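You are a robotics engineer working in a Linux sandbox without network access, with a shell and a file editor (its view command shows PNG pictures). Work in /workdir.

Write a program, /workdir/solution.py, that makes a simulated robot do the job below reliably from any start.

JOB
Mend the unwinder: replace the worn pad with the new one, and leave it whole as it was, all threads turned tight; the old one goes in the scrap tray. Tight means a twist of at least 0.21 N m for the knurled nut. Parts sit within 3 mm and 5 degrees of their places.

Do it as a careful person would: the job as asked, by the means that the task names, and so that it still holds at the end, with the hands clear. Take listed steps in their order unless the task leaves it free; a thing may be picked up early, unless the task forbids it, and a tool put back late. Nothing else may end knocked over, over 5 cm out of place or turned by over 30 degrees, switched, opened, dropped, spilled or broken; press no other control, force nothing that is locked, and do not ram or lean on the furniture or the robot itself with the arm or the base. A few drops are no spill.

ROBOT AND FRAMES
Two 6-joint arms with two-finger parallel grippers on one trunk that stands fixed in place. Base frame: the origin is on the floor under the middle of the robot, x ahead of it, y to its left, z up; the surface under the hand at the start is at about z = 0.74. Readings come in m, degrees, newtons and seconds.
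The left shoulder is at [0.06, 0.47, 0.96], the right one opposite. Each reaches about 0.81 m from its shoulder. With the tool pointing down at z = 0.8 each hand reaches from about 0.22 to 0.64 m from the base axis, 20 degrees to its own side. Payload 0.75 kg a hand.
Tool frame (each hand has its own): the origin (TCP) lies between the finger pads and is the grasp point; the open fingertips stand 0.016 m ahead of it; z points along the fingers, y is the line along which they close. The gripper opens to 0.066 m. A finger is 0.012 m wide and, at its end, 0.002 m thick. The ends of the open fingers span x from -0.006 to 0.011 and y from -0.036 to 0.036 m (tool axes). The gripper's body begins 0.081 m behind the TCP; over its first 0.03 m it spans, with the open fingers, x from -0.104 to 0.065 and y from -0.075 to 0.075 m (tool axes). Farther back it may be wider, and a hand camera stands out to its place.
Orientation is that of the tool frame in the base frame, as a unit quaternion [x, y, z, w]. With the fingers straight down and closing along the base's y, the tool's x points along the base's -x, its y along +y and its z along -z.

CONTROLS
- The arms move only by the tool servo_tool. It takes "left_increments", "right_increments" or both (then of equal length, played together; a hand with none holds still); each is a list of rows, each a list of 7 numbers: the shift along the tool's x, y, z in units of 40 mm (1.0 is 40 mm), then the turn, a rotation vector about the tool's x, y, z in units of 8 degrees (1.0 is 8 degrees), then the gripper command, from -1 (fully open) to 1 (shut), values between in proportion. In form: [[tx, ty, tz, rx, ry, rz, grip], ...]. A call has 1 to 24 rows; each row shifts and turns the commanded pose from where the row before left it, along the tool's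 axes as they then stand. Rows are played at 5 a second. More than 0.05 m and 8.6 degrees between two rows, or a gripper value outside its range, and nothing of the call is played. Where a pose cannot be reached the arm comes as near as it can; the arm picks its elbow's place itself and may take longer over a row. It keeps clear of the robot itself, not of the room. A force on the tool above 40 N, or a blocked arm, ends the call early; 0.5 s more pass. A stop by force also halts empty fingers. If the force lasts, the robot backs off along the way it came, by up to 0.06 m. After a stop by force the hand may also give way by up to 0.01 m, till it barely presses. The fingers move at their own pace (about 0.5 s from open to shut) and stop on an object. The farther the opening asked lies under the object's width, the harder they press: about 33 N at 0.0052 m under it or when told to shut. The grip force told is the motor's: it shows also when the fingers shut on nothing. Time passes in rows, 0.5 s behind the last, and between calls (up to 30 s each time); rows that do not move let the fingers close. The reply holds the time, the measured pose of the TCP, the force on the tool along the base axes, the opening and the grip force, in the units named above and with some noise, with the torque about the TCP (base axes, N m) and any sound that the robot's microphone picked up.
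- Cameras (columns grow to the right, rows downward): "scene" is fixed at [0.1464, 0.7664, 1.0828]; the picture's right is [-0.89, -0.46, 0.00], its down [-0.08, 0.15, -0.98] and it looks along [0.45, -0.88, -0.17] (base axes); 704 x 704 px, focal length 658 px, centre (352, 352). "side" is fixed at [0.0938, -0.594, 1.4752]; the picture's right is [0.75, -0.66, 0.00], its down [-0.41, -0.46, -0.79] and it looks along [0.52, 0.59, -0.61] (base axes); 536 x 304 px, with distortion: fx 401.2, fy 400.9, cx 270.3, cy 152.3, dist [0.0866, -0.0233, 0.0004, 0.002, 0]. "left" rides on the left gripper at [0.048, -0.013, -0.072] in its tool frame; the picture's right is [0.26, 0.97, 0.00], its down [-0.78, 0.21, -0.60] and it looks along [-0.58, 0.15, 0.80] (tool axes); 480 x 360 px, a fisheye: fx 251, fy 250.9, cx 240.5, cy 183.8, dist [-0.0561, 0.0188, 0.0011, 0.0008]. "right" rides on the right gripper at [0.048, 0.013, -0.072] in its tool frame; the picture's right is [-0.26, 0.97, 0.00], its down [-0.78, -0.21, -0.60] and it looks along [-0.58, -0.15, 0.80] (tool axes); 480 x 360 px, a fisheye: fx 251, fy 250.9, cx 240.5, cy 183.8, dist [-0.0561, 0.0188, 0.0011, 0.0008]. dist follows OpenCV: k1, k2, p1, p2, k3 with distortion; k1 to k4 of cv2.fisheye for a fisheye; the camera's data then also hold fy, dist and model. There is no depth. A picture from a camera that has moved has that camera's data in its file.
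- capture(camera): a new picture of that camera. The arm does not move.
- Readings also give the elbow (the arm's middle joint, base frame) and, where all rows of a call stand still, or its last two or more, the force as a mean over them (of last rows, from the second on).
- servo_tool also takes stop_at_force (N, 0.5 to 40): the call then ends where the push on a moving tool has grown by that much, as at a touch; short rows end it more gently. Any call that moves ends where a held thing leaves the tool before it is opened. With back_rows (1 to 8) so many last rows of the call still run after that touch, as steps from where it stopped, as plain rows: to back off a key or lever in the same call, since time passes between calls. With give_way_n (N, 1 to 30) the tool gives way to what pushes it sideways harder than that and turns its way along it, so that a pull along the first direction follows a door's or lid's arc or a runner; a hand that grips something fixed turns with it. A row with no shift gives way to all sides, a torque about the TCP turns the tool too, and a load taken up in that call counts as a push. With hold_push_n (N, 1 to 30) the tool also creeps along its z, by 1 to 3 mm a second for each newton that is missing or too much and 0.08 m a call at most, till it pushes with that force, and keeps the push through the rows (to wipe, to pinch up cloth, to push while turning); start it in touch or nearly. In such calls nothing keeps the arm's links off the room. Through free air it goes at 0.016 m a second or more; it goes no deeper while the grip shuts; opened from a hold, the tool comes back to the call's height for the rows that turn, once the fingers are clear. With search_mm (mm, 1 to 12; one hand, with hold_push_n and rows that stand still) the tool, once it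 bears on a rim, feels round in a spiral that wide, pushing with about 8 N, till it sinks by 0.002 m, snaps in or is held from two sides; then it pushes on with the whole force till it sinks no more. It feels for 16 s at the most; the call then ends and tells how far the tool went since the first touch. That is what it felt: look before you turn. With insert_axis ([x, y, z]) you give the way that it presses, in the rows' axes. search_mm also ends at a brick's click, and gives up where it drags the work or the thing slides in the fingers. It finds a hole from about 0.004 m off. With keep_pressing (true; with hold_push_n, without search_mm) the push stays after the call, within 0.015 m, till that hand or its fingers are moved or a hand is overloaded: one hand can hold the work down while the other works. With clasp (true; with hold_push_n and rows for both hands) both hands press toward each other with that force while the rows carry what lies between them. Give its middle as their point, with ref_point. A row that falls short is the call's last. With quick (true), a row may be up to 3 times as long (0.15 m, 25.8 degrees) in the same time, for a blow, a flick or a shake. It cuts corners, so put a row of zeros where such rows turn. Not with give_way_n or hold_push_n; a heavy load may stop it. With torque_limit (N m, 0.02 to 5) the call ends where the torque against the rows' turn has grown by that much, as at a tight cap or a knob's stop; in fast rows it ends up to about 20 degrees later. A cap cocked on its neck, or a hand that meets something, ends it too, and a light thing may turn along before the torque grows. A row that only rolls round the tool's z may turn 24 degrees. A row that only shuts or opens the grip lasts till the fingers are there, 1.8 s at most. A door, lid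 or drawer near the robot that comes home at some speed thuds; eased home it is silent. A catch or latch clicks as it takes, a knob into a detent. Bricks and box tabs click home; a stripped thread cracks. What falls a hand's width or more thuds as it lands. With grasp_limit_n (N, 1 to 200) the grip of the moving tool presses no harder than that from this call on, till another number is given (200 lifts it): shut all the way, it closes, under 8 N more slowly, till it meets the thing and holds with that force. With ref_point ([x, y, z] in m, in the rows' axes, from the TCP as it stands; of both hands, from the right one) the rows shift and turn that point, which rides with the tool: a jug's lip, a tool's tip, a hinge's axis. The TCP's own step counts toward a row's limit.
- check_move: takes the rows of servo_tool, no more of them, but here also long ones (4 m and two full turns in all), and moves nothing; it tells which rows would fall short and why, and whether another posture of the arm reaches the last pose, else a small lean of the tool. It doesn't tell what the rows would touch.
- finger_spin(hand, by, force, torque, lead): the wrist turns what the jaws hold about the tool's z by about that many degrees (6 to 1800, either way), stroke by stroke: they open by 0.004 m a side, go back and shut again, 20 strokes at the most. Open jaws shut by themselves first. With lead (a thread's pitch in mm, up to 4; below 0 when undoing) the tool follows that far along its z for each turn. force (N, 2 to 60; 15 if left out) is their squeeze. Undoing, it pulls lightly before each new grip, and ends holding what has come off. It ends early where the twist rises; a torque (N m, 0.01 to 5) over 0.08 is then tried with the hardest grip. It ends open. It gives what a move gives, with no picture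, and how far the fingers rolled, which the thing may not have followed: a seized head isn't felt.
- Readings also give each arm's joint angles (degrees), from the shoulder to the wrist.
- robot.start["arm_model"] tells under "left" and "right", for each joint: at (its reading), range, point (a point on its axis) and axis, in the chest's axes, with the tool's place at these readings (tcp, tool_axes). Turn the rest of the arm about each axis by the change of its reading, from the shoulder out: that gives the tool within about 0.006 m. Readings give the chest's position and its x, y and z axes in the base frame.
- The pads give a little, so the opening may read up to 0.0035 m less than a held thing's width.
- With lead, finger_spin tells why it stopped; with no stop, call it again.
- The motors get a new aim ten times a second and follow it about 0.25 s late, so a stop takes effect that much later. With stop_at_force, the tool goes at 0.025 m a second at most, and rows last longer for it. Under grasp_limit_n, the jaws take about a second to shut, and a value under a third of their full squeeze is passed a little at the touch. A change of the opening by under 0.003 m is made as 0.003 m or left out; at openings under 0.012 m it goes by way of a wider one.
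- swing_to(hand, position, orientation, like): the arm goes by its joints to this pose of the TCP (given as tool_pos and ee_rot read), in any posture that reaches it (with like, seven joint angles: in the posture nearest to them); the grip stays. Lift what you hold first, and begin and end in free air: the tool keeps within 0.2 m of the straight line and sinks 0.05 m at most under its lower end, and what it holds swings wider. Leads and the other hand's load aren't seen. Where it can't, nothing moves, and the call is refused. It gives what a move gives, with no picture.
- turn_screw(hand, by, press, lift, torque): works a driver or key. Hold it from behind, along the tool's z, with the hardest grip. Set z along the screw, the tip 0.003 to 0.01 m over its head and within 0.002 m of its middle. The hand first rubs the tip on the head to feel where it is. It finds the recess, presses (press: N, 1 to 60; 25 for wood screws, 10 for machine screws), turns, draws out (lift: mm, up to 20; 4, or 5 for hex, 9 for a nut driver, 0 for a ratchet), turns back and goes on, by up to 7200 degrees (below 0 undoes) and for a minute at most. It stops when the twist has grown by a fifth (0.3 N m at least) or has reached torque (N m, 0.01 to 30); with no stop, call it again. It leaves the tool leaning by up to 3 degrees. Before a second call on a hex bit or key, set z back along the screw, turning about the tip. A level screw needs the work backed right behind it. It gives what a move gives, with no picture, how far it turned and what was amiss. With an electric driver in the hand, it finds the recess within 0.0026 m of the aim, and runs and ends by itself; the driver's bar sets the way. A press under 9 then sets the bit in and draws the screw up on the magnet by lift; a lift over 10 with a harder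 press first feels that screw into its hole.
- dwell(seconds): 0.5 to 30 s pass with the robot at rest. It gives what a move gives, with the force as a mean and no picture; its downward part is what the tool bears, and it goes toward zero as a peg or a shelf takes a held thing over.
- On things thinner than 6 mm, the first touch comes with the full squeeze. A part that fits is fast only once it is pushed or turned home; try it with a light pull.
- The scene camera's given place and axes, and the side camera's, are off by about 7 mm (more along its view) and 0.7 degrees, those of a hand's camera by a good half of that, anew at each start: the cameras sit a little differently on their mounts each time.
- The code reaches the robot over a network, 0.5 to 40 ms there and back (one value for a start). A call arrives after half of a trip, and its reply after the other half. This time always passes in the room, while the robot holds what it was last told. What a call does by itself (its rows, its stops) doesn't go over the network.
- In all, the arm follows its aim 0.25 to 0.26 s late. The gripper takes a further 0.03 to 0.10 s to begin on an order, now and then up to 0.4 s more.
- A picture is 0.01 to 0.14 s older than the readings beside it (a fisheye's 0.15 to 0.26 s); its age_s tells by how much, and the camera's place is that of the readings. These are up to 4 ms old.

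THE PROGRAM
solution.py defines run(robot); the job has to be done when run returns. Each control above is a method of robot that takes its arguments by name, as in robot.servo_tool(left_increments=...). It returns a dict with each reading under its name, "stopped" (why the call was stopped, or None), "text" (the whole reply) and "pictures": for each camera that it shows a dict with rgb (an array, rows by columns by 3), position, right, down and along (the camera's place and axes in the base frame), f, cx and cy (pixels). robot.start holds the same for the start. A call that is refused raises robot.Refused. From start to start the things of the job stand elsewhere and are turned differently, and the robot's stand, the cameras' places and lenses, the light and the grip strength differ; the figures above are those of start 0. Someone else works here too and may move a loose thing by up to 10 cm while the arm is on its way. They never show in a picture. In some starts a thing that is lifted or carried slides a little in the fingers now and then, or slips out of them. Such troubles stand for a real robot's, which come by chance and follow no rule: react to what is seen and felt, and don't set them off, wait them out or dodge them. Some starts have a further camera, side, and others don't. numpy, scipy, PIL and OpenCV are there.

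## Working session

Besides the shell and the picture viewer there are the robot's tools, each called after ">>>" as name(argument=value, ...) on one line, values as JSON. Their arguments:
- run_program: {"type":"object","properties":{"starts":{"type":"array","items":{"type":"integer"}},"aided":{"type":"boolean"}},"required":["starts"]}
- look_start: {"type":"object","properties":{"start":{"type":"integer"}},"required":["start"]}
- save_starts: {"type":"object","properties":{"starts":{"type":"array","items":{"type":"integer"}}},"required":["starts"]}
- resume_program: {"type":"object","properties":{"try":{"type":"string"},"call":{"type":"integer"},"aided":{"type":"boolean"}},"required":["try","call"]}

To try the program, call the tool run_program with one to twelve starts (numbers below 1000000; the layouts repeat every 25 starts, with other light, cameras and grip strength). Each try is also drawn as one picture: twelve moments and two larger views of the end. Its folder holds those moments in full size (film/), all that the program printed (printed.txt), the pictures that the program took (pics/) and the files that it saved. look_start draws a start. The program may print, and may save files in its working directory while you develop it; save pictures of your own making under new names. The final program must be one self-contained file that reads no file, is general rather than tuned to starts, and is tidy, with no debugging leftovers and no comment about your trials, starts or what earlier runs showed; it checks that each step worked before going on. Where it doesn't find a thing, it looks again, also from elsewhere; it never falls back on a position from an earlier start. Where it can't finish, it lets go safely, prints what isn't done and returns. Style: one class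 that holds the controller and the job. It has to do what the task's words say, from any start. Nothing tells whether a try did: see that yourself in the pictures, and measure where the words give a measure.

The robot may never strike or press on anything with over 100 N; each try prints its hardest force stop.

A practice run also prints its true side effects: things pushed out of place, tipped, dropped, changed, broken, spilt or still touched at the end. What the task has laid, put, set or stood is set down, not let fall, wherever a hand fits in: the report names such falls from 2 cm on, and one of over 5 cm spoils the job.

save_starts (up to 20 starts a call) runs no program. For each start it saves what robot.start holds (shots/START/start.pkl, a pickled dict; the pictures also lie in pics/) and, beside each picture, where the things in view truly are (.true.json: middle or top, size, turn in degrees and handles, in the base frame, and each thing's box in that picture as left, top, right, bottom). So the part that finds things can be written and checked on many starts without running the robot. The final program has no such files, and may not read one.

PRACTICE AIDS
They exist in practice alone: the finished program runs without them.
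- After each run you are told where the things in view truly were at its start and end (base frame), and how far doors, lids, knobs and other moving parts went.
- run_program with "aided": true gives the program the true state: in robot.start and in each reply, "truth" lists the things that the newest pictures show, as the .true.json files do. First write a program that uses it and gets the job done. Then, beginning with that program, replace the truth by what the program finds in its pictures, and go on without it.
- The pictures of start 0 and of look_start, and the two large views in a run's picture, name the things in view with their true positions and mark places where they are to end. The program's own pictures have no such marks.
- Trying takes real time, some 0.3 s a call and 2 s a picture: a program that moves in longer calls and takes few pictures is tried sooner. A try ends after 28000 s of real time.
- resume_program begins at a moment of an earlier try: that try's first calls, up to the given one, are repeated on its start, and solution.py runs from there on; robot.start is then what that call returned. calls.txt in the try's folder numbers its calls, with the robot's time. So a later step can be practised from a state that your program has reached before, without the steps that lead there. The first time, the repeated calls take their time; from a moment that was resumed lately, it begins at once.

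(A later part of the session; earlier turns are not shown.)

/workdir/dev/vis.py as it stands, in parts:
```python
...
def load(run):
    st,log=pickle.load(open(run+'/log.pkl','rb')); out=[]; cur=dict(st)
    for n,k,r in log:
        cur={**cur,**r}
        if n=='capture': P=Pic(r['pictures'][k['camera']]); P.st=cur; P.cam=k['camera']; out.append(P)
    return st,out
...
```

```bash
cd /workdir; ls; ls src dev tmp runs; cat src/a_head.py src/d_parts.py src/b_geom.py
```

```text
dev
pics
runs
shots
solution.py
src
start0
tmp
dev:
base.py
e1.py
e2.py
e3.py
kin.py
vis.py

runs:
003_start0
004_start0
004_start1
004_start8
005_start0
005_start1
005_start11
005_start3

src:
a_head.py
b_geom.py
c_vision.py
d_parts.py
e_outline.py

tmp:
L1.png
L10.png
L11.png
L12.png
L13.png
L14.png
L15.png
L17.png
L19.png
L2.png
L21.png
L22.png
L23.png
L29.png
L3.png
L4.png
L5.png
L6.png
L7.png
L9.png
a.png
an1.py
an2.py
an3.py
an4.py
an5.py
an6.py
b.png
ba.pkl
ba.py
fing.py
m.py
mont.py
mount.pkl
summ.py
t1.py
"""Replace the worn pad of the seam tape unwinder.

The nut, cheek, reel and plate come off the spindle and are parked on the bench, the worn pad
goes to the scrap tray, and the stack is built up again on the new pad.  Each hand camera is
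calibrated on its own fingertips and each arm on the unwinder's base; every part is located by
fitting its outline in the hand camera's picture.  Metres and radians, unless a name says else.
"""
from types import SimpleNamespace as Record

import cv2
import numpy as np
from scipy.ndimage import gaussian_filter1d
from scipy.optimize import least_squares
from scipy.spatial.transform import Rotation

DEG = np.pi / 180
UP = np.array([0.0, 0.0, 1.0])
HANDS = ("left", "right")
BENCH = 0.74

# The robot.
JOINTS = [0, 1, 3, 4, 5, 6]                  # the readings that belong to real joints
DEAD_BAND = DEG * np.array([0.13, 0.85, 0.33, 0.22, 0.24, 0.22])   # half of each joint's friction band
SAG = DEG * np.array([0, -0.5, 2.2, -10.0, -1.2, 0])               # give per metre of level lever
OPEN = 0.066
# Outline edges of a finger (from, to, samples, outward), with y counted from its inner face.
FINGER_EDGES = (((0.00928, 0.00342, 0.013), (0.01353, 0.01264, -0.008), 16, (1, 0, 0)),
                ((0.0065, 0.0, 0.016), (0.0015, 0.0, 0.016), 5, (0, 0, 1)),
                ((-0.00256, 0.00036, 0.012), (-0.01951, 0.00514, -0.035), 24, (-1, 0, 0)))
FINGER_HULL = np.array([(0.009, 0, 0.016), (-0.0012, 0, 0.016), (0.009, 0.0025, 0.016),
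                        (0.017, 0.021, -0.026), (0.017, 0.003, -0.026), (-0.0195, 0.005, -0.035),
                        (-0.027, 0.007, -0.056), (0.0, 0.03, -0.056)])

# The unwinder: origin on the bench under the spindle, x toward the guide rollers.
BASE_X, BASE_Y, BASE_Z = (-0.0603, 0.1254), 0.0502, 0.0075
LABEL_X, LABEL_Y = (0.0149, 0.0864), -0.0338
ROLLERS, ROLLER_RADIUS, ROLLER_TOP = ((0.104, -0.0171), (0.104, 0.0171)), 0.0101, 0.0747
SPINDLE_TOP = 0.103

# Hue, hue tolerance (degrees) and least saturation of each material, with the bench as grey.
COLOURS = {"teal": (150, 10, 0.07), "blue": (122, 10, 0.09), "brass": (-52, 6, 0.06),
           "cork": (-43, 7, 0.04), "orange": (-40, 6, 0.14), "red": (-25, 6, 0.14)}

# Each part from the bottom of the stack up: where its foot sits over the bench, the radius and
# height that the fingers hold, its cylinders (radius, foot, top) and its material.
PARTS = {
    "worn pad": Record(seat=0.032, hold=(0.026, 0.005), body=[(0.026, 0, 0.010)], colour="cork"),
    "new pad": Record(seat=0.032, hold=(0.026, 0.005), body=[(0.026, 0, 0.010)], colour="cork"),
    "plate": Record(seat=0.042, hold=(0.012, 0.012), body=[(0.045, 0, 0.004), (0.012, 0.004, 0.024)], colour=None),
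    "reel": Record(seat=0.046, hold=(0.028, 0.010), body=[(0.028, 0, 0.022)], colour="orange"),
    "cheek": Record(seat=0.068, hold=(0.012, 0.011), body=[(0.042, 0, 0.004), (0.012, 0.004, 0.017)], colour="blue"),
    "nut": Record(seat=0.085, hold=(0.015, 0.006), body=[(0.0149, 0, 0.015)], colour="brass"),
}


# ---------------------------------------------------------------- geometry

def rot(vector):
    return cv2.Rodrigues(np.asarray(vector, float))[0]


def rotvec(matrix):
    return Rotation.from_matrix(matrix).as_rotvec()


def unit(v):
    return v / (np.linalg.norm(v, axis=-1, keepdims=True) + 1e-12)


def level(angle):
    return np.array([np.cos(angle), np.sin(angle), 0.0])


def bearing(v):
    return np.arctan2(v[1], v[0])


def apart(a, b):
    """Distance of two places, seen from above."""
    return np.hypot(a[0] - b[0], a[1] - b[1])


def hand_axes(heading, lean):
    """Fingers down, the camera looking along the heading, the fingertips leaning that way."""
    return rot(heading * UP) @ rot([0, -lean, 0]) @ np.diag([-1.0, 1.0, -1.0])


def circle(radius, height, count, centre=(0, 0)):
    """Points of a level circle and their outward directions."""
    angle = np.arange(count) * 2 * np.pi / count
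    outward = np.c_[np.cos(angle), np.sin(angle), 0 * angle]
    return outward * radius + [centre[0], centre[1], height], outward


def hidden(points, eye, cylinders):
    """Which points lie behind one of the upright cylinders (x, y, radius, foot, top)."""
    mask = np.zeros(len(points), bool)
    for x, y, radius, foot, top in cylinders:
        for z in np.linspace(foot, top, 2 + int((top - foot) / 0.004)):
            crossing = points + (eye - points) * ((z - points[:, 2]) / (eye[2] - points[:, 2]))[:, None]
            mask |= (z > points[:, 2] + 1e-4) & (np.hypot(crossing[:, 0] - x, crossing[:, 1] - y) < radius)
    return mask


def forward(arm, q):
    """Place, axes and Jacobian of the TCP at the joint angles q."""
    turn, shift, axes, pivots = np.eye(3), np.zeros(3), [], []
    for axis, pivot, angle in zip(arm.axes, arm.pivots, q - arm.home):
        axes.append(turn @ axis)
        pivots.append(turn @ pivot + shift)
        turn = turn @ rot(axis * angle)
        shift = pivots[-1] - turn @ pivot
    p, axes = turn @ arm.tcp + shift, np.array(axes)
    return p, turn @ arm.tool, np.vstack([np.cross(axes, p - np.array(pivots)).T, axes.T])


def inverse(arm, p, R, q):
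    """The joint angles near q that bring the TCP nearest to the pose, with the elbow kept bent."""
    weight = np.array([1, 1, 1, 0.1, 0.1, 0.1])
    for _ in range(60):
        here, axes, jacobian = forward(arm, q)
        error, jacobian = weight * np.r_[p - here, rotvec(R @ axes.T)], jacobian * weight[:, None]
        if q[2] <= arm.straight and (np.linalg.pinv(jacobian) @ error)[2] < 0:
            jacobian[:, 2] = 0
        step = np.linalg.solve(jacobian.T @ jacobian + 1e-6 * np.eye(6), jacobian.T @ error)
        q = q + step * min(1.0, 0.2 / (abs(step).max() + 1e-12))
        q[2] = max(q[2], arm.straight)
        if abs(step).max() < 2e-5:
            break
    return q


def link_angles(arm, q, offsets):
    """Where the links truly stand when the motors read q."""
    return q + offsets + SAG * forward(arm, q)[2][2]
```

```bash
cd /workdir; cat src/c_vision.py src/e_outline.py; cat dev/base.py; cat tmp/t1.py
```

```text
# ---------------------------------------------------------------- pictures

def make_view(picture):
    """A picture with its lens and pose, balanced so that the grey bench is 1 in each channel."""
    rgb = picture["rgb"].astype(np.float32)
    top = rgb.max(2)
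    grey = (top - rgb.min(2) < 0.25 * top) & (rgb.mean(2) > 70) & (top < 250)
    image = rgb / (np.median(rgb[grey], axis=0) if grey.any() else np.float32(128))
    smooth = cv2.GaussianBlur(image, (0, 0), 0.8) + 0.01
    red, blue = smooth[..., 0] / smooth.sum(2) - 1 / 3, smooth[..., 2] / smooth.sum(2) - 1 / 3
    axes = np.array([picture["right"], picture["down"], picture["along"]]).T
    return Record(image=image, hue=np.degrees(np.arctan2(blue, red)), saturation=np.hypot(red, blue),
                  light=smooth.mean(2), maps={}, blind=np.zeros(top.shape, np.float32),
                  p=np.array(picture["position"], float), R=Rotation.from_matrix(axes).as_matrix(),
                  focal=np.array([picture["f"], picture.get("fy", picture["f"])]),
                  centre=np.array([picture["cx"], picture["cy"]]),
                  dist=np.array(picture.get("dist", [0] * 4)), fisheye=picture.get("model") == "fisheye")


def colour(view, name):
    """How much each pixel looks like that material, from 0 to 1."""
    if name not in view.maps:
        neutral = np.clip((0.09 - view.saturation) / 0.03, 0, 1)
        if name == "dark":
            score = np.clip((0.5 - view.light) / 0.15, 0, 1) * neutral
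        elif name == "pale":
            score = np.clip((view.light - 0.5) / 0.15, 0, 1) * neutral
        else:
            hue, tolerance, saturation = COLOURS[name]
            score = (np.clip(1.5 - abs(view.hue - hue) / tolerance, 0, 1)
                     * np.clip(2 * view.saturation / saturation - 1, 0, 1) * np.clip(view.light / 0.06 - 1, 0, 1))
        view.maps[name] = score.astype(np.float32)
    return view.maps[name]


def lens_gain(view, x):
    k = view.dist if view.fisheye else np.r_[view.dist[:2], 0, 0]
    return 1 + x ** 2 * (k[0] + x ** 2 * (k[1] + x ** 2 * (k[2] + x ** 2 * k[3])))


def project(view, points):
    local = (np.asarray(points) - view.p) @ view.R
    angle = np.arctan2(np.hypot(local[..., 0], local[..., 1]), local[..., 2])
    x = np.minimum(angle, 1.5) if view.fisheye else np.tan(np.minimum(angle, 1.0))
    return unit(local[..., :2]) * (x * lens_gain(view, x))[..., None] * view.focal + view.centre


def rays(view, pixels):
    xy = (np.asarray(pixels, float) - view.centre) / view.focal
    x = radius = np.linalg.norm(xy, axis=-1, keepdims=True)
    for _ in range(8):
        x = radius / lens_gain(view, x)
    angle = x if view.fisheye else np.arctan(x)
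    return np.concatenate([unit(xy) * np.sin(angle), np.cos(angle)], axis=-1) @ view.R.T


def at_height(view, pixels, z):
    """The points at height z that these pixels show (far away for rays that never get there)."""
    ray = rays(view, pixels)
    return view.p + ray * (z - view.p[2]) / np.minimum(ray[..., 2:], -1e-3)


def sample(image, pixels, outside=0.0):
    flat = np.asarray(pixels, np.float32).reshape(-1, np.shape(pixels)[-2], 2)
    values = cv2.remap(image, flat, None, cv2.INTER_LINEAR, borderValue=outside)
    return values.reshape(np.shape(pixels)[:-1] + image.shape[2:])


def blobs(mask, least_area):
    """The pixels of each connected patch, the largest first."""
    count, labels, stats, _ = cv2.connectedComponentsWithStats(mask.astype(np.uint8))
    order = sorted(range(1, count), key=lambda k: -stats[k, 4])
    return [np.argwhere(labels == k)[:, ::-1] for k in order[:12] if stats[k, 4] >= least_area]


def stroke(points, outward, inside, keep=slice(None), along=None):
    """A piece of an outline, and the material that lies inside of it (None for any edge)."""
    along = np.cross(UP, outward) if along is None else along
    outward, along = (np.broadcast_to(np.asarray(v, float), points.shape) for v in (outward, along))
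    return points[keep], outward[keep], along[keep], np.full(len(points), inside, object)[keep]


def trace(view, outline, p, R):
    """The part of an outline that should show: its points, pixels, normals and materials."""
    points, outward, along, inside = (np.concatenate(c) for c in zip(*outline((view.p - p) @ R)))
    pixels = project(view, p + points @ R.T)
    tangent = unit(project(view, p + (points + 1e-4 * along) @ R.T) - pixels)
    normals = np.c_[tangent[:, 1], -tangent[:, 0]]
    normals *= np.sign(((project(view, p + (points + 1e-4 * outward) @ R.T) - pixels) * normals).sum(1))[:, None]
    shows = sample(view.blind, pixels, 1.0) < 0.5
    return points[shows], pixels[shows], normals[shows], inside[shows]


def find_edges(view, pixels, normals, inside, reach):
    """For each point, how far along its normal the best fitting edge lies, and if there is one."""
    steps = np.arange(-reach - 3, reach + 3.01, 0.5)
    line = pixels[:, None] + steps[:, None] * normals[:, None]
    beside = (normals[:, ::-1] * [-1, 1])[:, None]
    profile = sum(sample(view.image, line + k * beside) for k in (-1, 0, 1)) / 3
    slope = 2 * np.linalg.norm(gaussian_filter1d(profile, 1.6, axis=1, order=1), axis=2)
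    peak = (slope >= np.roll(slope, 1, 1)) & (slope > np.roll(slope, -1, 1))
    score = peak * np.minimum(slope / 0.08, 1) * (1 + np.minimum(slope, 0.3))
    for name in set(inside) - {None}:
        rows = inside == name
        match = sample(colour(view, name), line[rows])
        score[rows] *= np.roll(match, 5, 1) * (1 - (0 if name == "pale" else 0.8) * np.roll(match, -6, 1))
    score *= np.exp(-0.5 * (steps / reach) ** 2) * (abs(steps) <= reach) * (sample(view.blind, line, 1.0) < 0.5)
    rows, best = np.arange(len(pixels)), score.argmax(1).clip(1, len(steps) - 2)
    before, top, after = (slope[rows, best + k] for k in (-1, 0, 1))
    fraction = np.clip(0.5 * (before - after) / np.minimum(before - 2 * top + after, -1e-9), -1, 1)
    return steps[best] + 0.5 * fraction, score[rows, best] > 0.15


def fit_outline(view, outline, p, R, shift, turn, reaches=(9, 6, 4, 2.5, 2)):
    """Refine a pose, known to within `shift` and `turn`, till the outline lies on the picture's edges.

    The result tells how many points and what share of the outline found their edge.
    """
    prior, moved = np.diag(1 / np.r_[np.ones(3) * shift, np.ones(3) * turn] ** 2), np.zeros(6)
    fit = Record(p=p, R=R, count=0, share=0.0, information=np.zeros((6, 6)))
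    for reach in reaches:
        points, pixels, normals, inside = trace(view, outline, fit.p, fit.R)
        if len(points) < 8:
            break
        offset, found = find_edges(view, pixels, normals, inside, reach)
        edges = pixels + offset[:, None] * normals

        def misses(x):
            return ((project(view, p + x[:3] + points @ (rot(x[3:]) @ R).T) - edges) * normals).sum(1)

        scale = max(0.5, reach / 4)
        for _ in range(4):
            miss = misses(moved)
            jacobian = np.array([misses(moved + d) - miss for d in np.eye(6) * 1e-5]).T / 1e-5
            weighted = jacobian.T * found / (scale ** 2 + miss ** 2) / 2
            moved -= np.linalg.solve(weighted @ jacobian + prior, weighted @ miss + prior @ moved)
        good = found & (abs(misses(moved)) < 1.0)
        fit = Record(p=p + moved[:3], R=rot(moved[3:]) @ R, count=good.sum(), share=good.mean(),
                     information=weighted @ jacobian)
    return fit


def slide_outline(view, outline, p, R, span):
    """Shift a pose across the line of sight, by up to `span` pixels, to where its colours fit best."""
    _, pixels, normals, inside = trace(view, outline, p, R)
    steps = np.arange(-span, span + 1, 2)
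    shifts = np.stack(np.meshgrid(steps, steps), -1).reshape(-1, 1, 2)
    score = np.zeros(len(shifts))
    for name in set(inside) - {None, "pale"}:
        at, gap, match = pixels[inside == name] + shifts, 4 * normals[inside == name], colour(view, name)
        score += (sample(match, at - gap) * (1 - sample(match, at + gap))).sum(1)
    score *= 1 - 0.1 * (shifts ** 2).sum((1, 2)) / span ** 2
    if not score.any():
        return p
    return view.p + rays(view, project(view, p) + shifts[score.argmax(), 0]) * np.linalg.norm(p - view.p)


def finger_outline(opening):
    strokes = []
    for side in (-1, 1):
        for start, end, count, outward in FINGER_EDGES:
            points = (np.linspace(start, end, count) + [0, opening / 2, 0]) * [1, side, 1]
            strokes.append(stroke(points, outward, "dark", along=unit(points[-1] - points[0])))
    return lambda eye: strokes


def base_strokes(eye, screens):
    """The edges of the base, its label and its rollers that show past the screening cylinders."""
    screens = screens + [(x, y, ROLLER_RADIUS + 0.001, BASE_Z + 0.001, ROLLER_TOP - 0.004) for x, y in ROLLERS]
    corners = np.array([(BASE_X[0], -BASE_Y, 0), (BASE_X[1], -BASE_Y, 0), (BASE_X[1], BASE_Y, 0), (BASE_X[0], BASE_Y, 0)])
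    strokes = []
    for start, end in zip(corners, np.roll(corners, -1, 0)):
        points = np.linspace(start, end, int(apart(start, end) / 0.004))[1:-1]
        outward = unit(np.cross(end - start, UP))
        points[:, 2] = 0 if (eye - start) @ outward > 0 else BASE_Z
        strokes.append(stroke(points, outward, "teal", ~hidden(points, eye, screens)))
    label = np.linspace((LABEL_X[0], LABEL_Y, BASE_Z), (LABEL_X[1], LABEL_Y, BASE_Z), 16)[1:-1]
    strokes.append(stroke(label, np.array([0, -1, 0]), "teal", ~hidden(label, eye, screens)))
    for centre in ROLLERS:
        points, outward = circle(ROLLER_RADIUS, ROLLER_TOP, 16, centre)
        far = ((eye - points) * outward).sum(1) < 0
        strokes.append(stroke(points, outward, "pale", far & ~hidden(points, eye, screens)))
    return strokes


def cylinders(name, foot=0.0, margin=0.002):
    return [(0, 0, radius + margin, foot + low, foot + high) for radius, low, high in PARTS[name].body]


def part_strokes(name, eye, foot=0.0, screens=()):
    part = PARTS[name]
    radius, low, high = part.body[0]
    points, outward = circle(radius, foot + high, 72)
    if name != "nut":
        points[((eye - points) * outward).sum(1) > 0, 2] = foot + low
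    return [stroke(points, outward, part.colour, ~hidden(points, eye, cylinders(name, foot)[1:] + list(screens)))]


def unwinder_outline(stack):
    """The outline of the unwinder with these parts on its spindle."""
    screens = [(0, 0, 0.022, BASE_Z + 0.001, 0.032), (0, 0, 0.006, 0.032, SPINDLE_TOP)]
    for name in stack:
        screens += cylinders(name, PARTS[name].seat)

    def outline(eye):
        strokes = base_strokes(eye, screens)
        if "nut" in stack:
            strokes += part_strokes("nut", eye, PARTS["nut"].seat)
            strokes += part_strokes("cheek", eye, PARTS["cheek"].seat, cylinders("nut", PARTS["nut"].seat))
        return strokes
    return outline


def spot_unwinder(view):
    """Search a whole picture for the assembled unwinder; gives its score, place and axes."""
    cheek, nut = PARTS["cheek"], PARTS["nut"]
    stack = [c for name in ("plate", "reel", "cheek", "nut") for c in cylinders(name, PARTS[name].seat)]
    deck = np.array([(x, y, BASE_Z) for x in np.linspace(-0.052, 0.117, 14) for y in np.linspace(-0.028, 0.042, 5)])
    around = np.array([(x, y, 0.004) for x in np.linspace(-0.078, 0.143, 12) for y in (-0.068, 0.068)]
                      + [(x, y, 0.004) for x in (-0.078, 0.143) for y in np.linspace(-0.05, 0.05, 5)])
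    best = (0.0, None, None)
    for blob in blobs(colour(view, "blue") > 0.5, 60):
        rim = at_height(view, cv2.convexHull(blob.astype(np.int32))[:, 0], BENCH + cheek.seat + 0.003)
        across = rim[:, :2] @ unit(np.cross(UP, rim.mean(0) - view.p))[:2]
        if not 0.06 < np.ptp(across) < 0.11:
            continue
        middle = (blob.min(0) + blob.max(0)) / 2
        p = at_height(view, middle, BENCH + cheek.seat + 0.003) * [1, 1, 0] + BENCH * UP
        if not (0.15 < p[0] < 0.85 and abs(p[1]) < 0.75):
            continue
        near_nut = circle(0.009, nut.seat + 0.013, 16)[0]
        brass = sample(colour(view, "brass"), project(view, p + near_nut)).mean()
        for yaw in np.arange(0, 360, 4) * DEG:
            R = rot(yaw * UP)
            shows = ~hidden(deck, (view.p - p) @ R, stack)
            teal = colour(view, "teal")
            score = (sample(teal, project(view, p + deck[shows] @ R.T)).mean()
                     - sample(teal, project(view, p + around @ R.T)).mean()) * (0.5 + 0.5 * min(1.0, 2 * brass))
            if score > best[0]:
                best = (score, p, R)
    return best
import numpy as np, cv2, pickle, time
from scipy.spatial.transform import Rotation as Rot
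np.set_printoptions(precision=4,suppress=True,linewidth=200)
LOG=open('log.txt','w')
SH={'left':np.array([0.06,0.47,0.96]),'right':np.array([0.06,-0.47,0.96])}
def down(yaw,tilt=0):
    # tool -x points along heading yaw; tilt leans fingers toward the heading
    return Rot.from_euler('z',yaw,degrees=True).as_matrix()@Rot.from_euler('y',-tilt,degrees=True).as_matrix()@np.diag([-1.,1,-1])
class B:
    def __init__(s,robot):
        s.r=robot; s.st=robot.start; s.log=[]; s.n=0
        s.cmd={h:s.pose(h) for h in SH}
        s.g={h:(-1 if s.st[h+'_grip_force']<1 else 1) for h in SH}
    def pose(s,h): return np.array(s.st[h+'_tool_pos'],float),Rot.from_quat(s.st[h+'_ee_rot']).as_matrix()
    def call(s,name,**k):
        r=getattr(s.r,name)(**k); s.n+=1
        s.st={**s.st,**r}; s.log.append((name,k,r)); return r
    def rows(s,h,p0,R0,p,R,n,g):
        rv=Rot.from_matrix(R0.T@R).as_rotvec()/n; d=(p-p0)/n; out=[];Rc=R0
        for i in range(n):
            out.append([*(Rc.T@d/0.04),*(np.degrees(rv)/8),g]); Rc=Rc@Rot.from_rotvec(rv).as_matrix()
        return [[float(x) for x in r] for r in out]
    def move(s,h,p,R=None,step=0.02,still=0,**k):
        p0,R0=s.cmd[h]; p=np.array(p,float); R=R0 if R is None else R
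        ang=np.degrees(Rot.from_matrix(R0.T@R).magnitude())
        n=int(min(24-still,max(1,np.ceil(np.linalg.norm(p-p0)/step),np.ceil(ang/6))))
        r=s.call('servo_tool',**{h+'_increments':s.rows(h,p0,R0,p,R,n,s.g[h])+[[0,0,0,0,0,0,s.g[h]]]*still},**k)
        s.cmd[h]=(p,R); s.show(h); return r
    def show(s,h):
        p,R=s.pose(h); pc,Rc=s.cmd[h]
        print(file=LOG,flush=True,*(s.n,'t',s.st['clock'],h,'p',p,'err mm',np.round((p-pc)*1e3,1),'rot',np.round(np.degrees(Rot.from_matrix(R@Rc.T).as_rotvec()),1),'F',s.st[h+'_force'],'T',s.st[h+'_ft_torque'],'q',s.st[h+'_joint angles'],'op',s.st[h+'_opening'],s.st[h+'_grip_force'],s.st['stopped'],))
    def grip(s,h,g,**k):
        s.g[h]=g; r=s.call('servo_tool',**{h+'_increments':[[0,0,0,0,0,0,g]]*2},**k); s.show(h); return r
    def cap(s,c): return s.call('capture',camera=c)['pictures'][c]
    def save(s,n='log.pkl'): pickle.dump((s.r.start,s.log),open(n,'wb'))
    def truth(s,name):
        return [t for t in s.r.start['truth'] if t['name']==name][0]
import glob,pickle,json,time
exec(''.join(open('src/'+f).read() for f in ('a_head.py','d_parts.py','b_geom.py','c_vision.py','e_outline.py')))
np.set_printoptions(precision=1,suppress=True,linewidth=200)
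for s in range(40):
    st=pickle.load(open(f'shots/{s}/start.pkl','rb')); th={}
    for f in glob.glob(f'shots/{s}/pics/*.true.json'):
        for t in json.load(open(f))['things']: th[t['name']]=t
    o=f'{s:2d} '; t0=time.time()
    for c in('scene','side','left','right'):
        v=make_view(st['pictures'][c]); sc,p,R=spot_unwinder(v)
        o+=f'{c[:2]} {sc:.2f} '+(f"{apart(p,th['reel plate']['centre'])*1e3:4.0f} {(bearing(R[:,0])/DEG-th['reel plate']['yaw']+180)%360-180:4.0f}|" if p is not None else '         |')
        if c in HANDS:
            p=np.array(st[c+'_tool_pos']); R=Rotation.from_quat(st[c+'_ee_rot']).as_matrix(); ol=finger_outline(st[c+'_opening'])
            f=fit_outline(v,ol,slide_outline(v,ol,p,R,36),R,0.008,0.4*DEG,(12,9,6,4,2.5,2)); o+=f' {(f.p-p)@R*1e3} {f.share:.2f}|'
    print(o)
print(time.time()-t0)
```

View /workdir/start0/pics/000_scene.png

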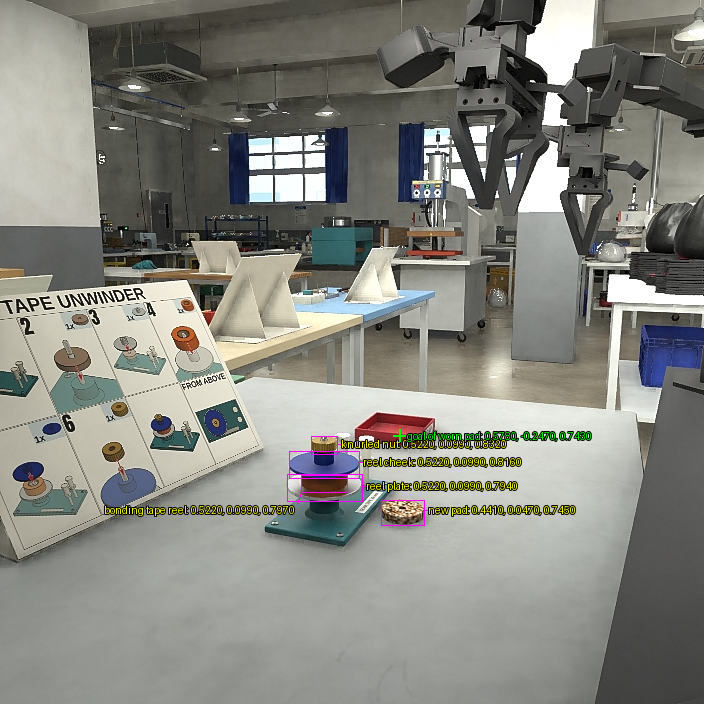

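```bash
cd /workdir; cat dev/kin.py; cat tmp/ba.py; cat dev/e3.py; cat tmp/an6.py; python3 - <<'E'
import pickle,json
st=pickle.load(open('shots/0/start.pkl','rb'))
for k,v in st.items():
    if k not in('pictures',): print(k,':',str(v)[:1500])
print({k:(v if k!='rgb' else v.shape) for k,v in st['pictures']['left'].items()})
print(open('shots/0/pics/000_scene.true.json').read())
E
```

```text
import numpy as np
from scipy.spatial.transform import Rotation as Rot
np.set_printoptions(precision=4,suppress=True,linewidth=200)
def rot(v): return Rot.from_rotvec(v).as_matrix()
def rotvec(R): return Rot.from_matrix(R).as_rotvec()
class Arm:
    J=[0,1,3,4,5,6]
    def __init__(s,start,h):
        m=start['arm_model'][h]; s.q0=np.radians(np.array(m['at'])[s.J])
        s.pt=np.array(m['point'])[s.J]+[0,0,0.96]; a=np.array(m['axis'])[s.J]; s.ax=a/np.linalg.norm(a,axis=1)[:,None]
        s.p0=np.array(m['tcp'])+[0,0,0.96]; s.R0=Rot.from_matrix(np.array(m['tool_axes']).T).as_matrix()
    def fk(s,q,jac=False):
        R=np.eye(3);t=np.zeros(3);ax=[];pt=[]
        for i in range(6):
            ax.append(R@s.ax[i]);pt.append(R@s.pt[i]+t)
            Ri=rot(s.ax[i]*(q[i]-s.q0[i])); t=t+R@(s.pt[i]-Ri@s.pt[i]); R=R@Ri
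        p=R@s.p0+t; R=R@s.R0
        if not jac: return p,R
        ax=np.array(ax); return p,R,np.vstack([np.cross(ax,p-np.array(pt)).T,ax.T])
    def ik(s,p,R,q,w=1e-5,n=60):
        q0=q.copy()
        for _ in range(n):
            pp,RR,J=s.fk(q,True); e=np.r_[p-pp,0.2*rotvec(R@RR.T)]; J=J*np.r_[1,1,1,.2,.2,.2][:,None]
            d=np.linalg.solve(J.T@J+w*np.eye(6),J.T@e); q=q+d
            if abs(d).max()<1e-6: break
        return q
import sys; sys.path.insert(0,'dev')
from vis import *
data=[]
for run in ('runs/005_start0','runs/005_start1','runs/005_start3','runs/005_start11'):
    st,pics=load(run); t=[x for x in st['truth'] if x['name']=='reel cheek'][0]; c=np.array([*t['centre'][:2],.74]); Ro=rz(t['yaw'])
    for P in pics[:-5]:
        p=(P.p-c)@Ro; R=Ro.T@P.R; P.run=run; P.c0=c; P.Ro=Ro
        n,lab,stt,cen=cv2.connectedComponentsWithStats((cls(P,'blue')>.5).astype(np.uint8)); k=1+stt[1:,4].argmax()
        hull=cv2.convexHull(np.argwhere(lab==k)[:,::-1].astype(np.int32)); M=cv2.moments(hull); a=P.ray([M['m10']/M['m00'],M['m01']/M['m00']])[0]
        b=(np.array([0,0,.07])-p)@R; b/=np.linalg.norm(b); R=R@rot(np.cross(a,b))
        P.tp,P.tR,P.i=fitpose(P,p,R,G0,(20,14,14,9,6,4,3)); data.append(P)
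g=dict(G0); keys=[k for k in g if k not in('cr',)]
for it in range(6):
    H=0;B=0;E=[]
    for P in data:
        P.tp,P.tR,i=fitpose(P,P.tp,P.tR,g,(4,2.5)); P.i=i; ok=i['ok']
        f=lambda g:((P.proj(unwinder(g,P.tp)[0][ok],P.tp,P.tR)-i['tgt'][ok])*i['n'][ok]).sum(1)
        e=f(g); Jg=np.array([(f({**g,k:g[k]+1e-6})-e)/1e-6 for k in keys]).T; Jg[abs(Jg)>1e4]=0; sw=np.sqrt(i['w'])[:,None]
        Jp=i['J']*sw; Q=np.eye(len(e))-Jp@np.linalg.pinv(Jp); Jr=Q@(Jg*sw); H=H+Jr.T@Jr; B=B+Jr.T@(e*sw[:,0]); E.append(np.median(abs(e)))
    x=-np.linalg.solve(H+1e5*np.eye(len(keys)),B)
    for k,v in zip(keys,x): g[k]+=v
print({k:round(float(v)*1e3,2) for k,v in g.items()},np.median(E))
pickle.dump((g,[dict(run=P.run,cam=P.cam,st={k:v for k,v in P.st.items() if k!='pictures'},p=P.p,R=P.R,tp=P.Ro@P.tp+P.c0,tR=P.Ro@P.tR,H=P.i['H'],Ro=P.Ro,n=P.i['ok'].sum(),e=np.median(abs(P.i['e']))) for P in data]),open('tmp/ba.pkl','wb'))
T=[]
for P in [data[i] for i in (2,16,17,25,35,50,53,80,83)]:
    im=cv2.resize(P.rgb[...,::-1],None,fx=1.3,fy=1.3); i=P.i
    for u,ok,v in zip(P.proj(i['X'],P.tp,P.tR),i['ok'],i['vis']):
        if v: cv2.circle(im,tuple(((u+.5)*1.3).astype(int)),1,(0,255,0) if ok else (0,0,255),-1)
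    T.append(im)
cv2.imwrite('tmp/a.png',np.vstack([np.hstack(T[i:i+3]) for i in(0,3,6)]))
def run(robot):
    b=B(robot)
    c=np.array(b.truth('reel cheek')['centre'])*[1,1,0]
    h='left' if np.linalg.norm(c-SH['left'])<np.linalg.norm(c-SH['right']) else 'right'; o='right' if h=='left' else 'left'
    A=Arm(robot.start,h)
    def cap(): b.call('dwell',seconds=0.5); b.cap(h)
    try:
        yaw=np.degrees(np.arctan2(*(c-SH[h])[1::-1]))
        u=np.array([np.cos(np.radians(yaw)),np.sin(np.radians(yaw)),0]); v=np.cross([0,0,1],u)
        sg=1 if o=='left' else -1
        b.move(o,[0.28,sg*0.35,1.0],down(-sg*25))
        b.move(h,c-0.1*u+[0,0,0.95],down(yaw))
        b.move(h,c-0.03*u+[0,0,0.90],down(yaw,10)); cap()
        q0=A.ik(*b.cmd[h],np.radians(np.array(b.st[h+'_joint angles'])[A.J]))
        for j,amp in enumerate([1,2.5,2,2,2]):
            for a in (1,-1):
                q=q0.copy(); q[j]+=np.radians(a*amp); b.move(h,*A.fk(q)); b.move(h,*A.fk(q0)); 
                if j==0: b.cap(h)
                cap()
                if j==0: b.call('dwell',seconds=5); b.cap(h)
        for du,dv,z,dy,t in [(-.02,0,.89,0,0),(-.02,0,.89,50,0),(-.02,0,.89,100,0),(-.02,0,.89,-50,0),(-.02,0,.89,-100,0),(-.02,0,.89,0,0),(-.02,0,.88,0,15),(-.02,0,.88,0,30),(-.08,.06,.89,-20,10),(-.08,-.06,.89,20,10),(-.12,0,.83,0,15),(-.15,0,.95,0,-10),(-.1,0,1.0,0,0)]:
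            b.move(h,c+du*u+dv*v+[0,0,z],down(yaw+dy,t)); cap()
        b.move(h,c-0.28*u+[0,0,0.82],down(yaw,0)); cap()
        for g in (-.6,-.2,.2,.6): b.grip(h,g); cap()
    finally: b.save()
import sys; sys.path.insert(0,'dev')
from vis import *
from scipy.optimize import least_squares
g,D=pickle.load(open('tmp/ba.pkl','rb')); M={}
for run in sorted({d['run'] for d in D}):
    DD=[d for i,d in enumerate([d for d in D if d['run']==run]) if i in(0,7) or i>=15]; h=DD[0]['cam']; A=Arm(DD[0]['st'],h)
    for d in DD:
        st=d['st']; p=np.array(st[h+'_tool_pos']); R=Rot.from_quat(st[h+'_ee_rot']).as_matrix()
        d['q']=np.radians(np.array(st[h+'_joint angles'])[A.J]); d['J']=A.fk(d['q'],True)[2]; d['pt']=p; d['Rt']=R
    def pred(x,d):
        dq=np.radians(x[:6]).copy(); J=d['J']; dq[1:5]+=np.radians(x[12:16])*(J[2,1:5])/0.5*-1
        p1,R1=A.fk(d['q']+dq); p0,R0=A.fk(d['q']); dR=R1@R0.T
        pt=d['pt']+p1-p0+x[16:19]*1e-3; Rt=dR@d['Rt']
        mp=(d['p']-d['pt'])@d['Rt']+x[6:9]*1e-3; mR=rot(np.radians(x[9:12]))@d['Rt'].T@d['R']
        cp,cR=pt+Rt@mp,Rt@mR; Y=rz(x[19]); c=np.array([.5,.1,0])
        return c+Y@(cp-c),Y@cR,mp,mR
    def res(x,raw=False):
        o=[]
        for d in DD:
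            cp,cR,_,_=pred(x,d); e=np.r_[(cp-d['tp'])@d['Ro'],rotvec(cR@d['tR'].T)@d['Ro']]
            if raw: o.append(np.r_[(e[:3]+np.cross(e[3:],(d['pt']-d['p'])@d['Ro']))*1e3,np.degrees(e[3:])]); continue
            C=np.linalg.inv(d['H'])*0.6**2+np.diag([1e-4**2]*3+[1e-3**2]*3); o.append(np.linalg.solve(np.linalg.cholesky(C),e))
        return np.array(o) if raw else np.r_[np.concatenate(o),x/sig]
    for name,sig in(('offs',np.array([4]*6+[4]*3+[.5]*3+[1e-3]*4+[.3,.3,.01,.3])),('flex',np.array([4]*6+[4]*3+[.5]*3+[2]*4+[.3,.3,.01,.3])),('base',np.array([4]*6+[4]*3+[.5]*3+[1e-3]*4+[10,10,10,.3]))):
        r=least_squares(res,np.zeros(20),loss='soft_l1'); x=r.x
        print(run,name,'cost %.0f'%r.cost,'dq',x[:6].round(2),'mount',x[6:9].round(1),x[9:12].round(2),'flex',x[12:16].round(2),'base',x[16:].round(1),'rms',np.sqrt((res(x,True)**2).mean(0)).round(2))
        if name=='flex': M[run]=(h,)+pred(x,DD[0])[2:]
pickle.dump(M,open('tmp/mount.pkl','wb'))
stopped : None
text : clock: 0.0
left_tool_pos: [0.301, 0.1864, 1.1169]
left_ee_rot: [0.001, 1.0, 0.006, -0.004]
left_force: [-0.3, -0.5, 0.1]
left_ft_torque: [0.01, 0.04, -0.05]
left_opening: 0.0661
left_grip_force: 0.0
left_joint angles: [49.7, 4.2, 0.0, 73.9, 0.0, 102.7, 49.5]
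left_elbow: [0.1129, 0.408, 1.255]
right_tool_pos: [0.268, -0.1064, 1.075]
right_ee_rot: [-0.004, 1.0, -0.006, -0.005]
right_force: [-0.3, -0.1, -0.3]
right_ft_torque: [0.0, 0.0, 0.01]
right_opening: 0.0661
right_grip_force: 0.0
right_joint angles: [60.2, 12.7, 0.0, 70.5, 0.2, 97.7, 59.8]
right_elbow: [0.1221, -0.362, 1.2399]
chest position: [-0.0001, -0.0001, 0.9601]
chest axes: [[1.0, 0.0003, 0.0], [-0.0003, 1.0, 0.0], [0.0, 0.0, 1.0]]
clock : 0.0
left_tool_pos : [0.301, 0.1864, 1.1169]
left_ee_rot : [0.001, 1.0, 0.006, -0.004]
left_force : [-0.3, -0.5, 0.1]
left_ft_torque : [0.01, 0.04, -0.05]
left_opening : 0.0661
left_grip_force : 0.0
left_joint angles : [49.7, 4.2, 0.0, 73.9, 0.0, 102.7, 49.5]
left_elbow : [0.1129, 0.408, 1.255]
right_tool_pos : [0.268, -0.1064, 1.075]
right_ee_rot : [-0.004, 1.0, -0.006, -0.005]
right_force : [-0.3, -0.1, -0.3]
right_ft_torque : [0.0, 0.0, 0.01]
right_opening : 0.0661
right_grip_force : 0.0
right_joint angles : [60.2, 12.7, 0.0, 70.5, 0.2, 97.7, 59.8]
right_elbow : [0.1221, -0.362, 1.2399]
chest position : [-0.0001, -0.0001, 0.9601]
chest axes : [[1.0, 0.0003, 0.0], [-0.0003, 1.0, 0.0], [0.0, 0.0, 1.0]]
arm_model : {'left': {'at': [49.67, 4.24, 0.01, 73.86, -0.03, 102.74, 49.52], 'range': [[-175.0, 175.0], [-104.0, 70.0], [0.0, 0.0], [2.0, 178.0], [-175.0, 175.0], [-105.0, 126.0], [-175.0, 175.0]], 'point': [[0.06, 0.47, -0.048], [0.06, 0.47, 0.0], [0.06, 0.47, 0.0], [0.1128, 0.4078, 0.2948], [0.2395, 0.2587, 0.336], [0.3028, 0.1841, 0.3566], [0.3018, 0.1853, 0.2519]], 'axis': [[0.0, 0.0, -1.0], [0.7623, 0.6472, 0.0], [0.0, 0.0, 0.0], [0.7623, 0.6472, 0.0], [-0.6333, 0.7459, -0.2062], [0.7622, 0.6473, 0.0005], [0.0091, -0.0115, 0.9999]], 'slides': [False, False, False, False, False, False, False], 'tcp': [0.301, 0.1863, 0.1569], 'tool_axes':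 [[-1.0, 0.0016, 0.0083], [0.0017, 0.9999, 0.0114], [-0.0083, 0.0115, -0.9999]]}, 'right': {'at': [60.17, 12.72, 0.0, 70.54, 0.16, 97.68, 59.77], 'range': [[-175.0, 175.0], [-104.0, 70.0], [0.0, 0.0], [2.0, 178.0], [-175.0, 175.0], [-105.0, 126.0], [-175.0, 175.0]], 'point': [[0.06, -0.47, -0.0481], [0.06, -0.47, 0.0], [0.06, -0.47, 0.0], [0.1218, -0.3623, 0.2795], [0.2206, -0.19, 0.303], [0.27, -0.1039, 0.3147], [0.2689, -0.1052, 0.21]], 'axis': [[0.0, 0.0, 1.0], [-0.8675, 0.4974, 0.0], [0.0, 0.0, 0.0], [-0.8675, 0.4974, 0.0], [0.494, 0.8615, 0.1174], [-0.8677, 0.4972, 0.0027], [-0.0105, -0.0128, -0.9999]], 'slides': [False, False, False, False, False, False, False], 'tcp': [0.2679, -0.1064, 0.115], 'tool_axes': [[-0.9999, -0.0064, 0.0098], [-0.0065, 0.9999, -0.0128], [-0.0097, -0.0128, -0.9999]]}}
{'position': array([0.2518, 0.1724, 1.1881]), 'right': array([-0.2565,  0.9664,  0.0125]), 'down': array([0.7808, 0.1995, 0.592 ]), 'along': array([ 0.5697,  0.1616, -0.8057]), 'f': 251.0, 'cx': 240.5, 'cy': 183.8, 'fy': 250.9, 'dist': array([-0.0561,  0.0188,  0.0011,  0.0008]), 'model': 'fisheye', 'age_s': 0.212, 'rgb': (360, 480, 3)}
{"time_s": 0.0, "things": [{"name": "new pad", "centre": [0.441, 0.047, 0.745], "size": [0.052, 0.052, 0.01], "yaw": -116.0, "tilt": 0, "foot_top_z": [0.74, 0.75], "box": [381, 500, 424, 525]}, {"name": "reel plate", "centre": [0.522, 0.099, 0.794], "size": [0.09, 0.09, 0.024], "yaw": -84.0, "tilt": 0, "foot_top_z": [0.782, 0.806], "box": [287, 474, 362, 501]}, {"name": "bonding tape reel", "centre": [0.522, 0.099, 0.797], "size": [0.056, 0.056, 0.022], "yaw": -84.0, "tilt": 0, "foot_top_z": [0.786, 0.808], "box": [301, 475, 347, 492]}, {"name": "reel cheek", "centre": [0.522, 0.099, 0.816], "size": [0.084, 0.084, 0.017], "yaw": -84.0, "tilt":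 0, "foot_top_z": [0.808, 0.825], "box": [289, 451, 359, 478]}, {"name": "knurled nut", "centre": [0.522, 0.099, 0.832], "size": [0.03, 0.03, 0.015], "yaw": -84.0, "tilt": 0, "foot_top_z": [0.825, 0.84], "box": [311, 436, 337, 454]}, {"name": "scrap tray", "top": [0.578, -0.247, 0.743], "size": [0.094, 0.094], "yaw": -84.0}]}
```

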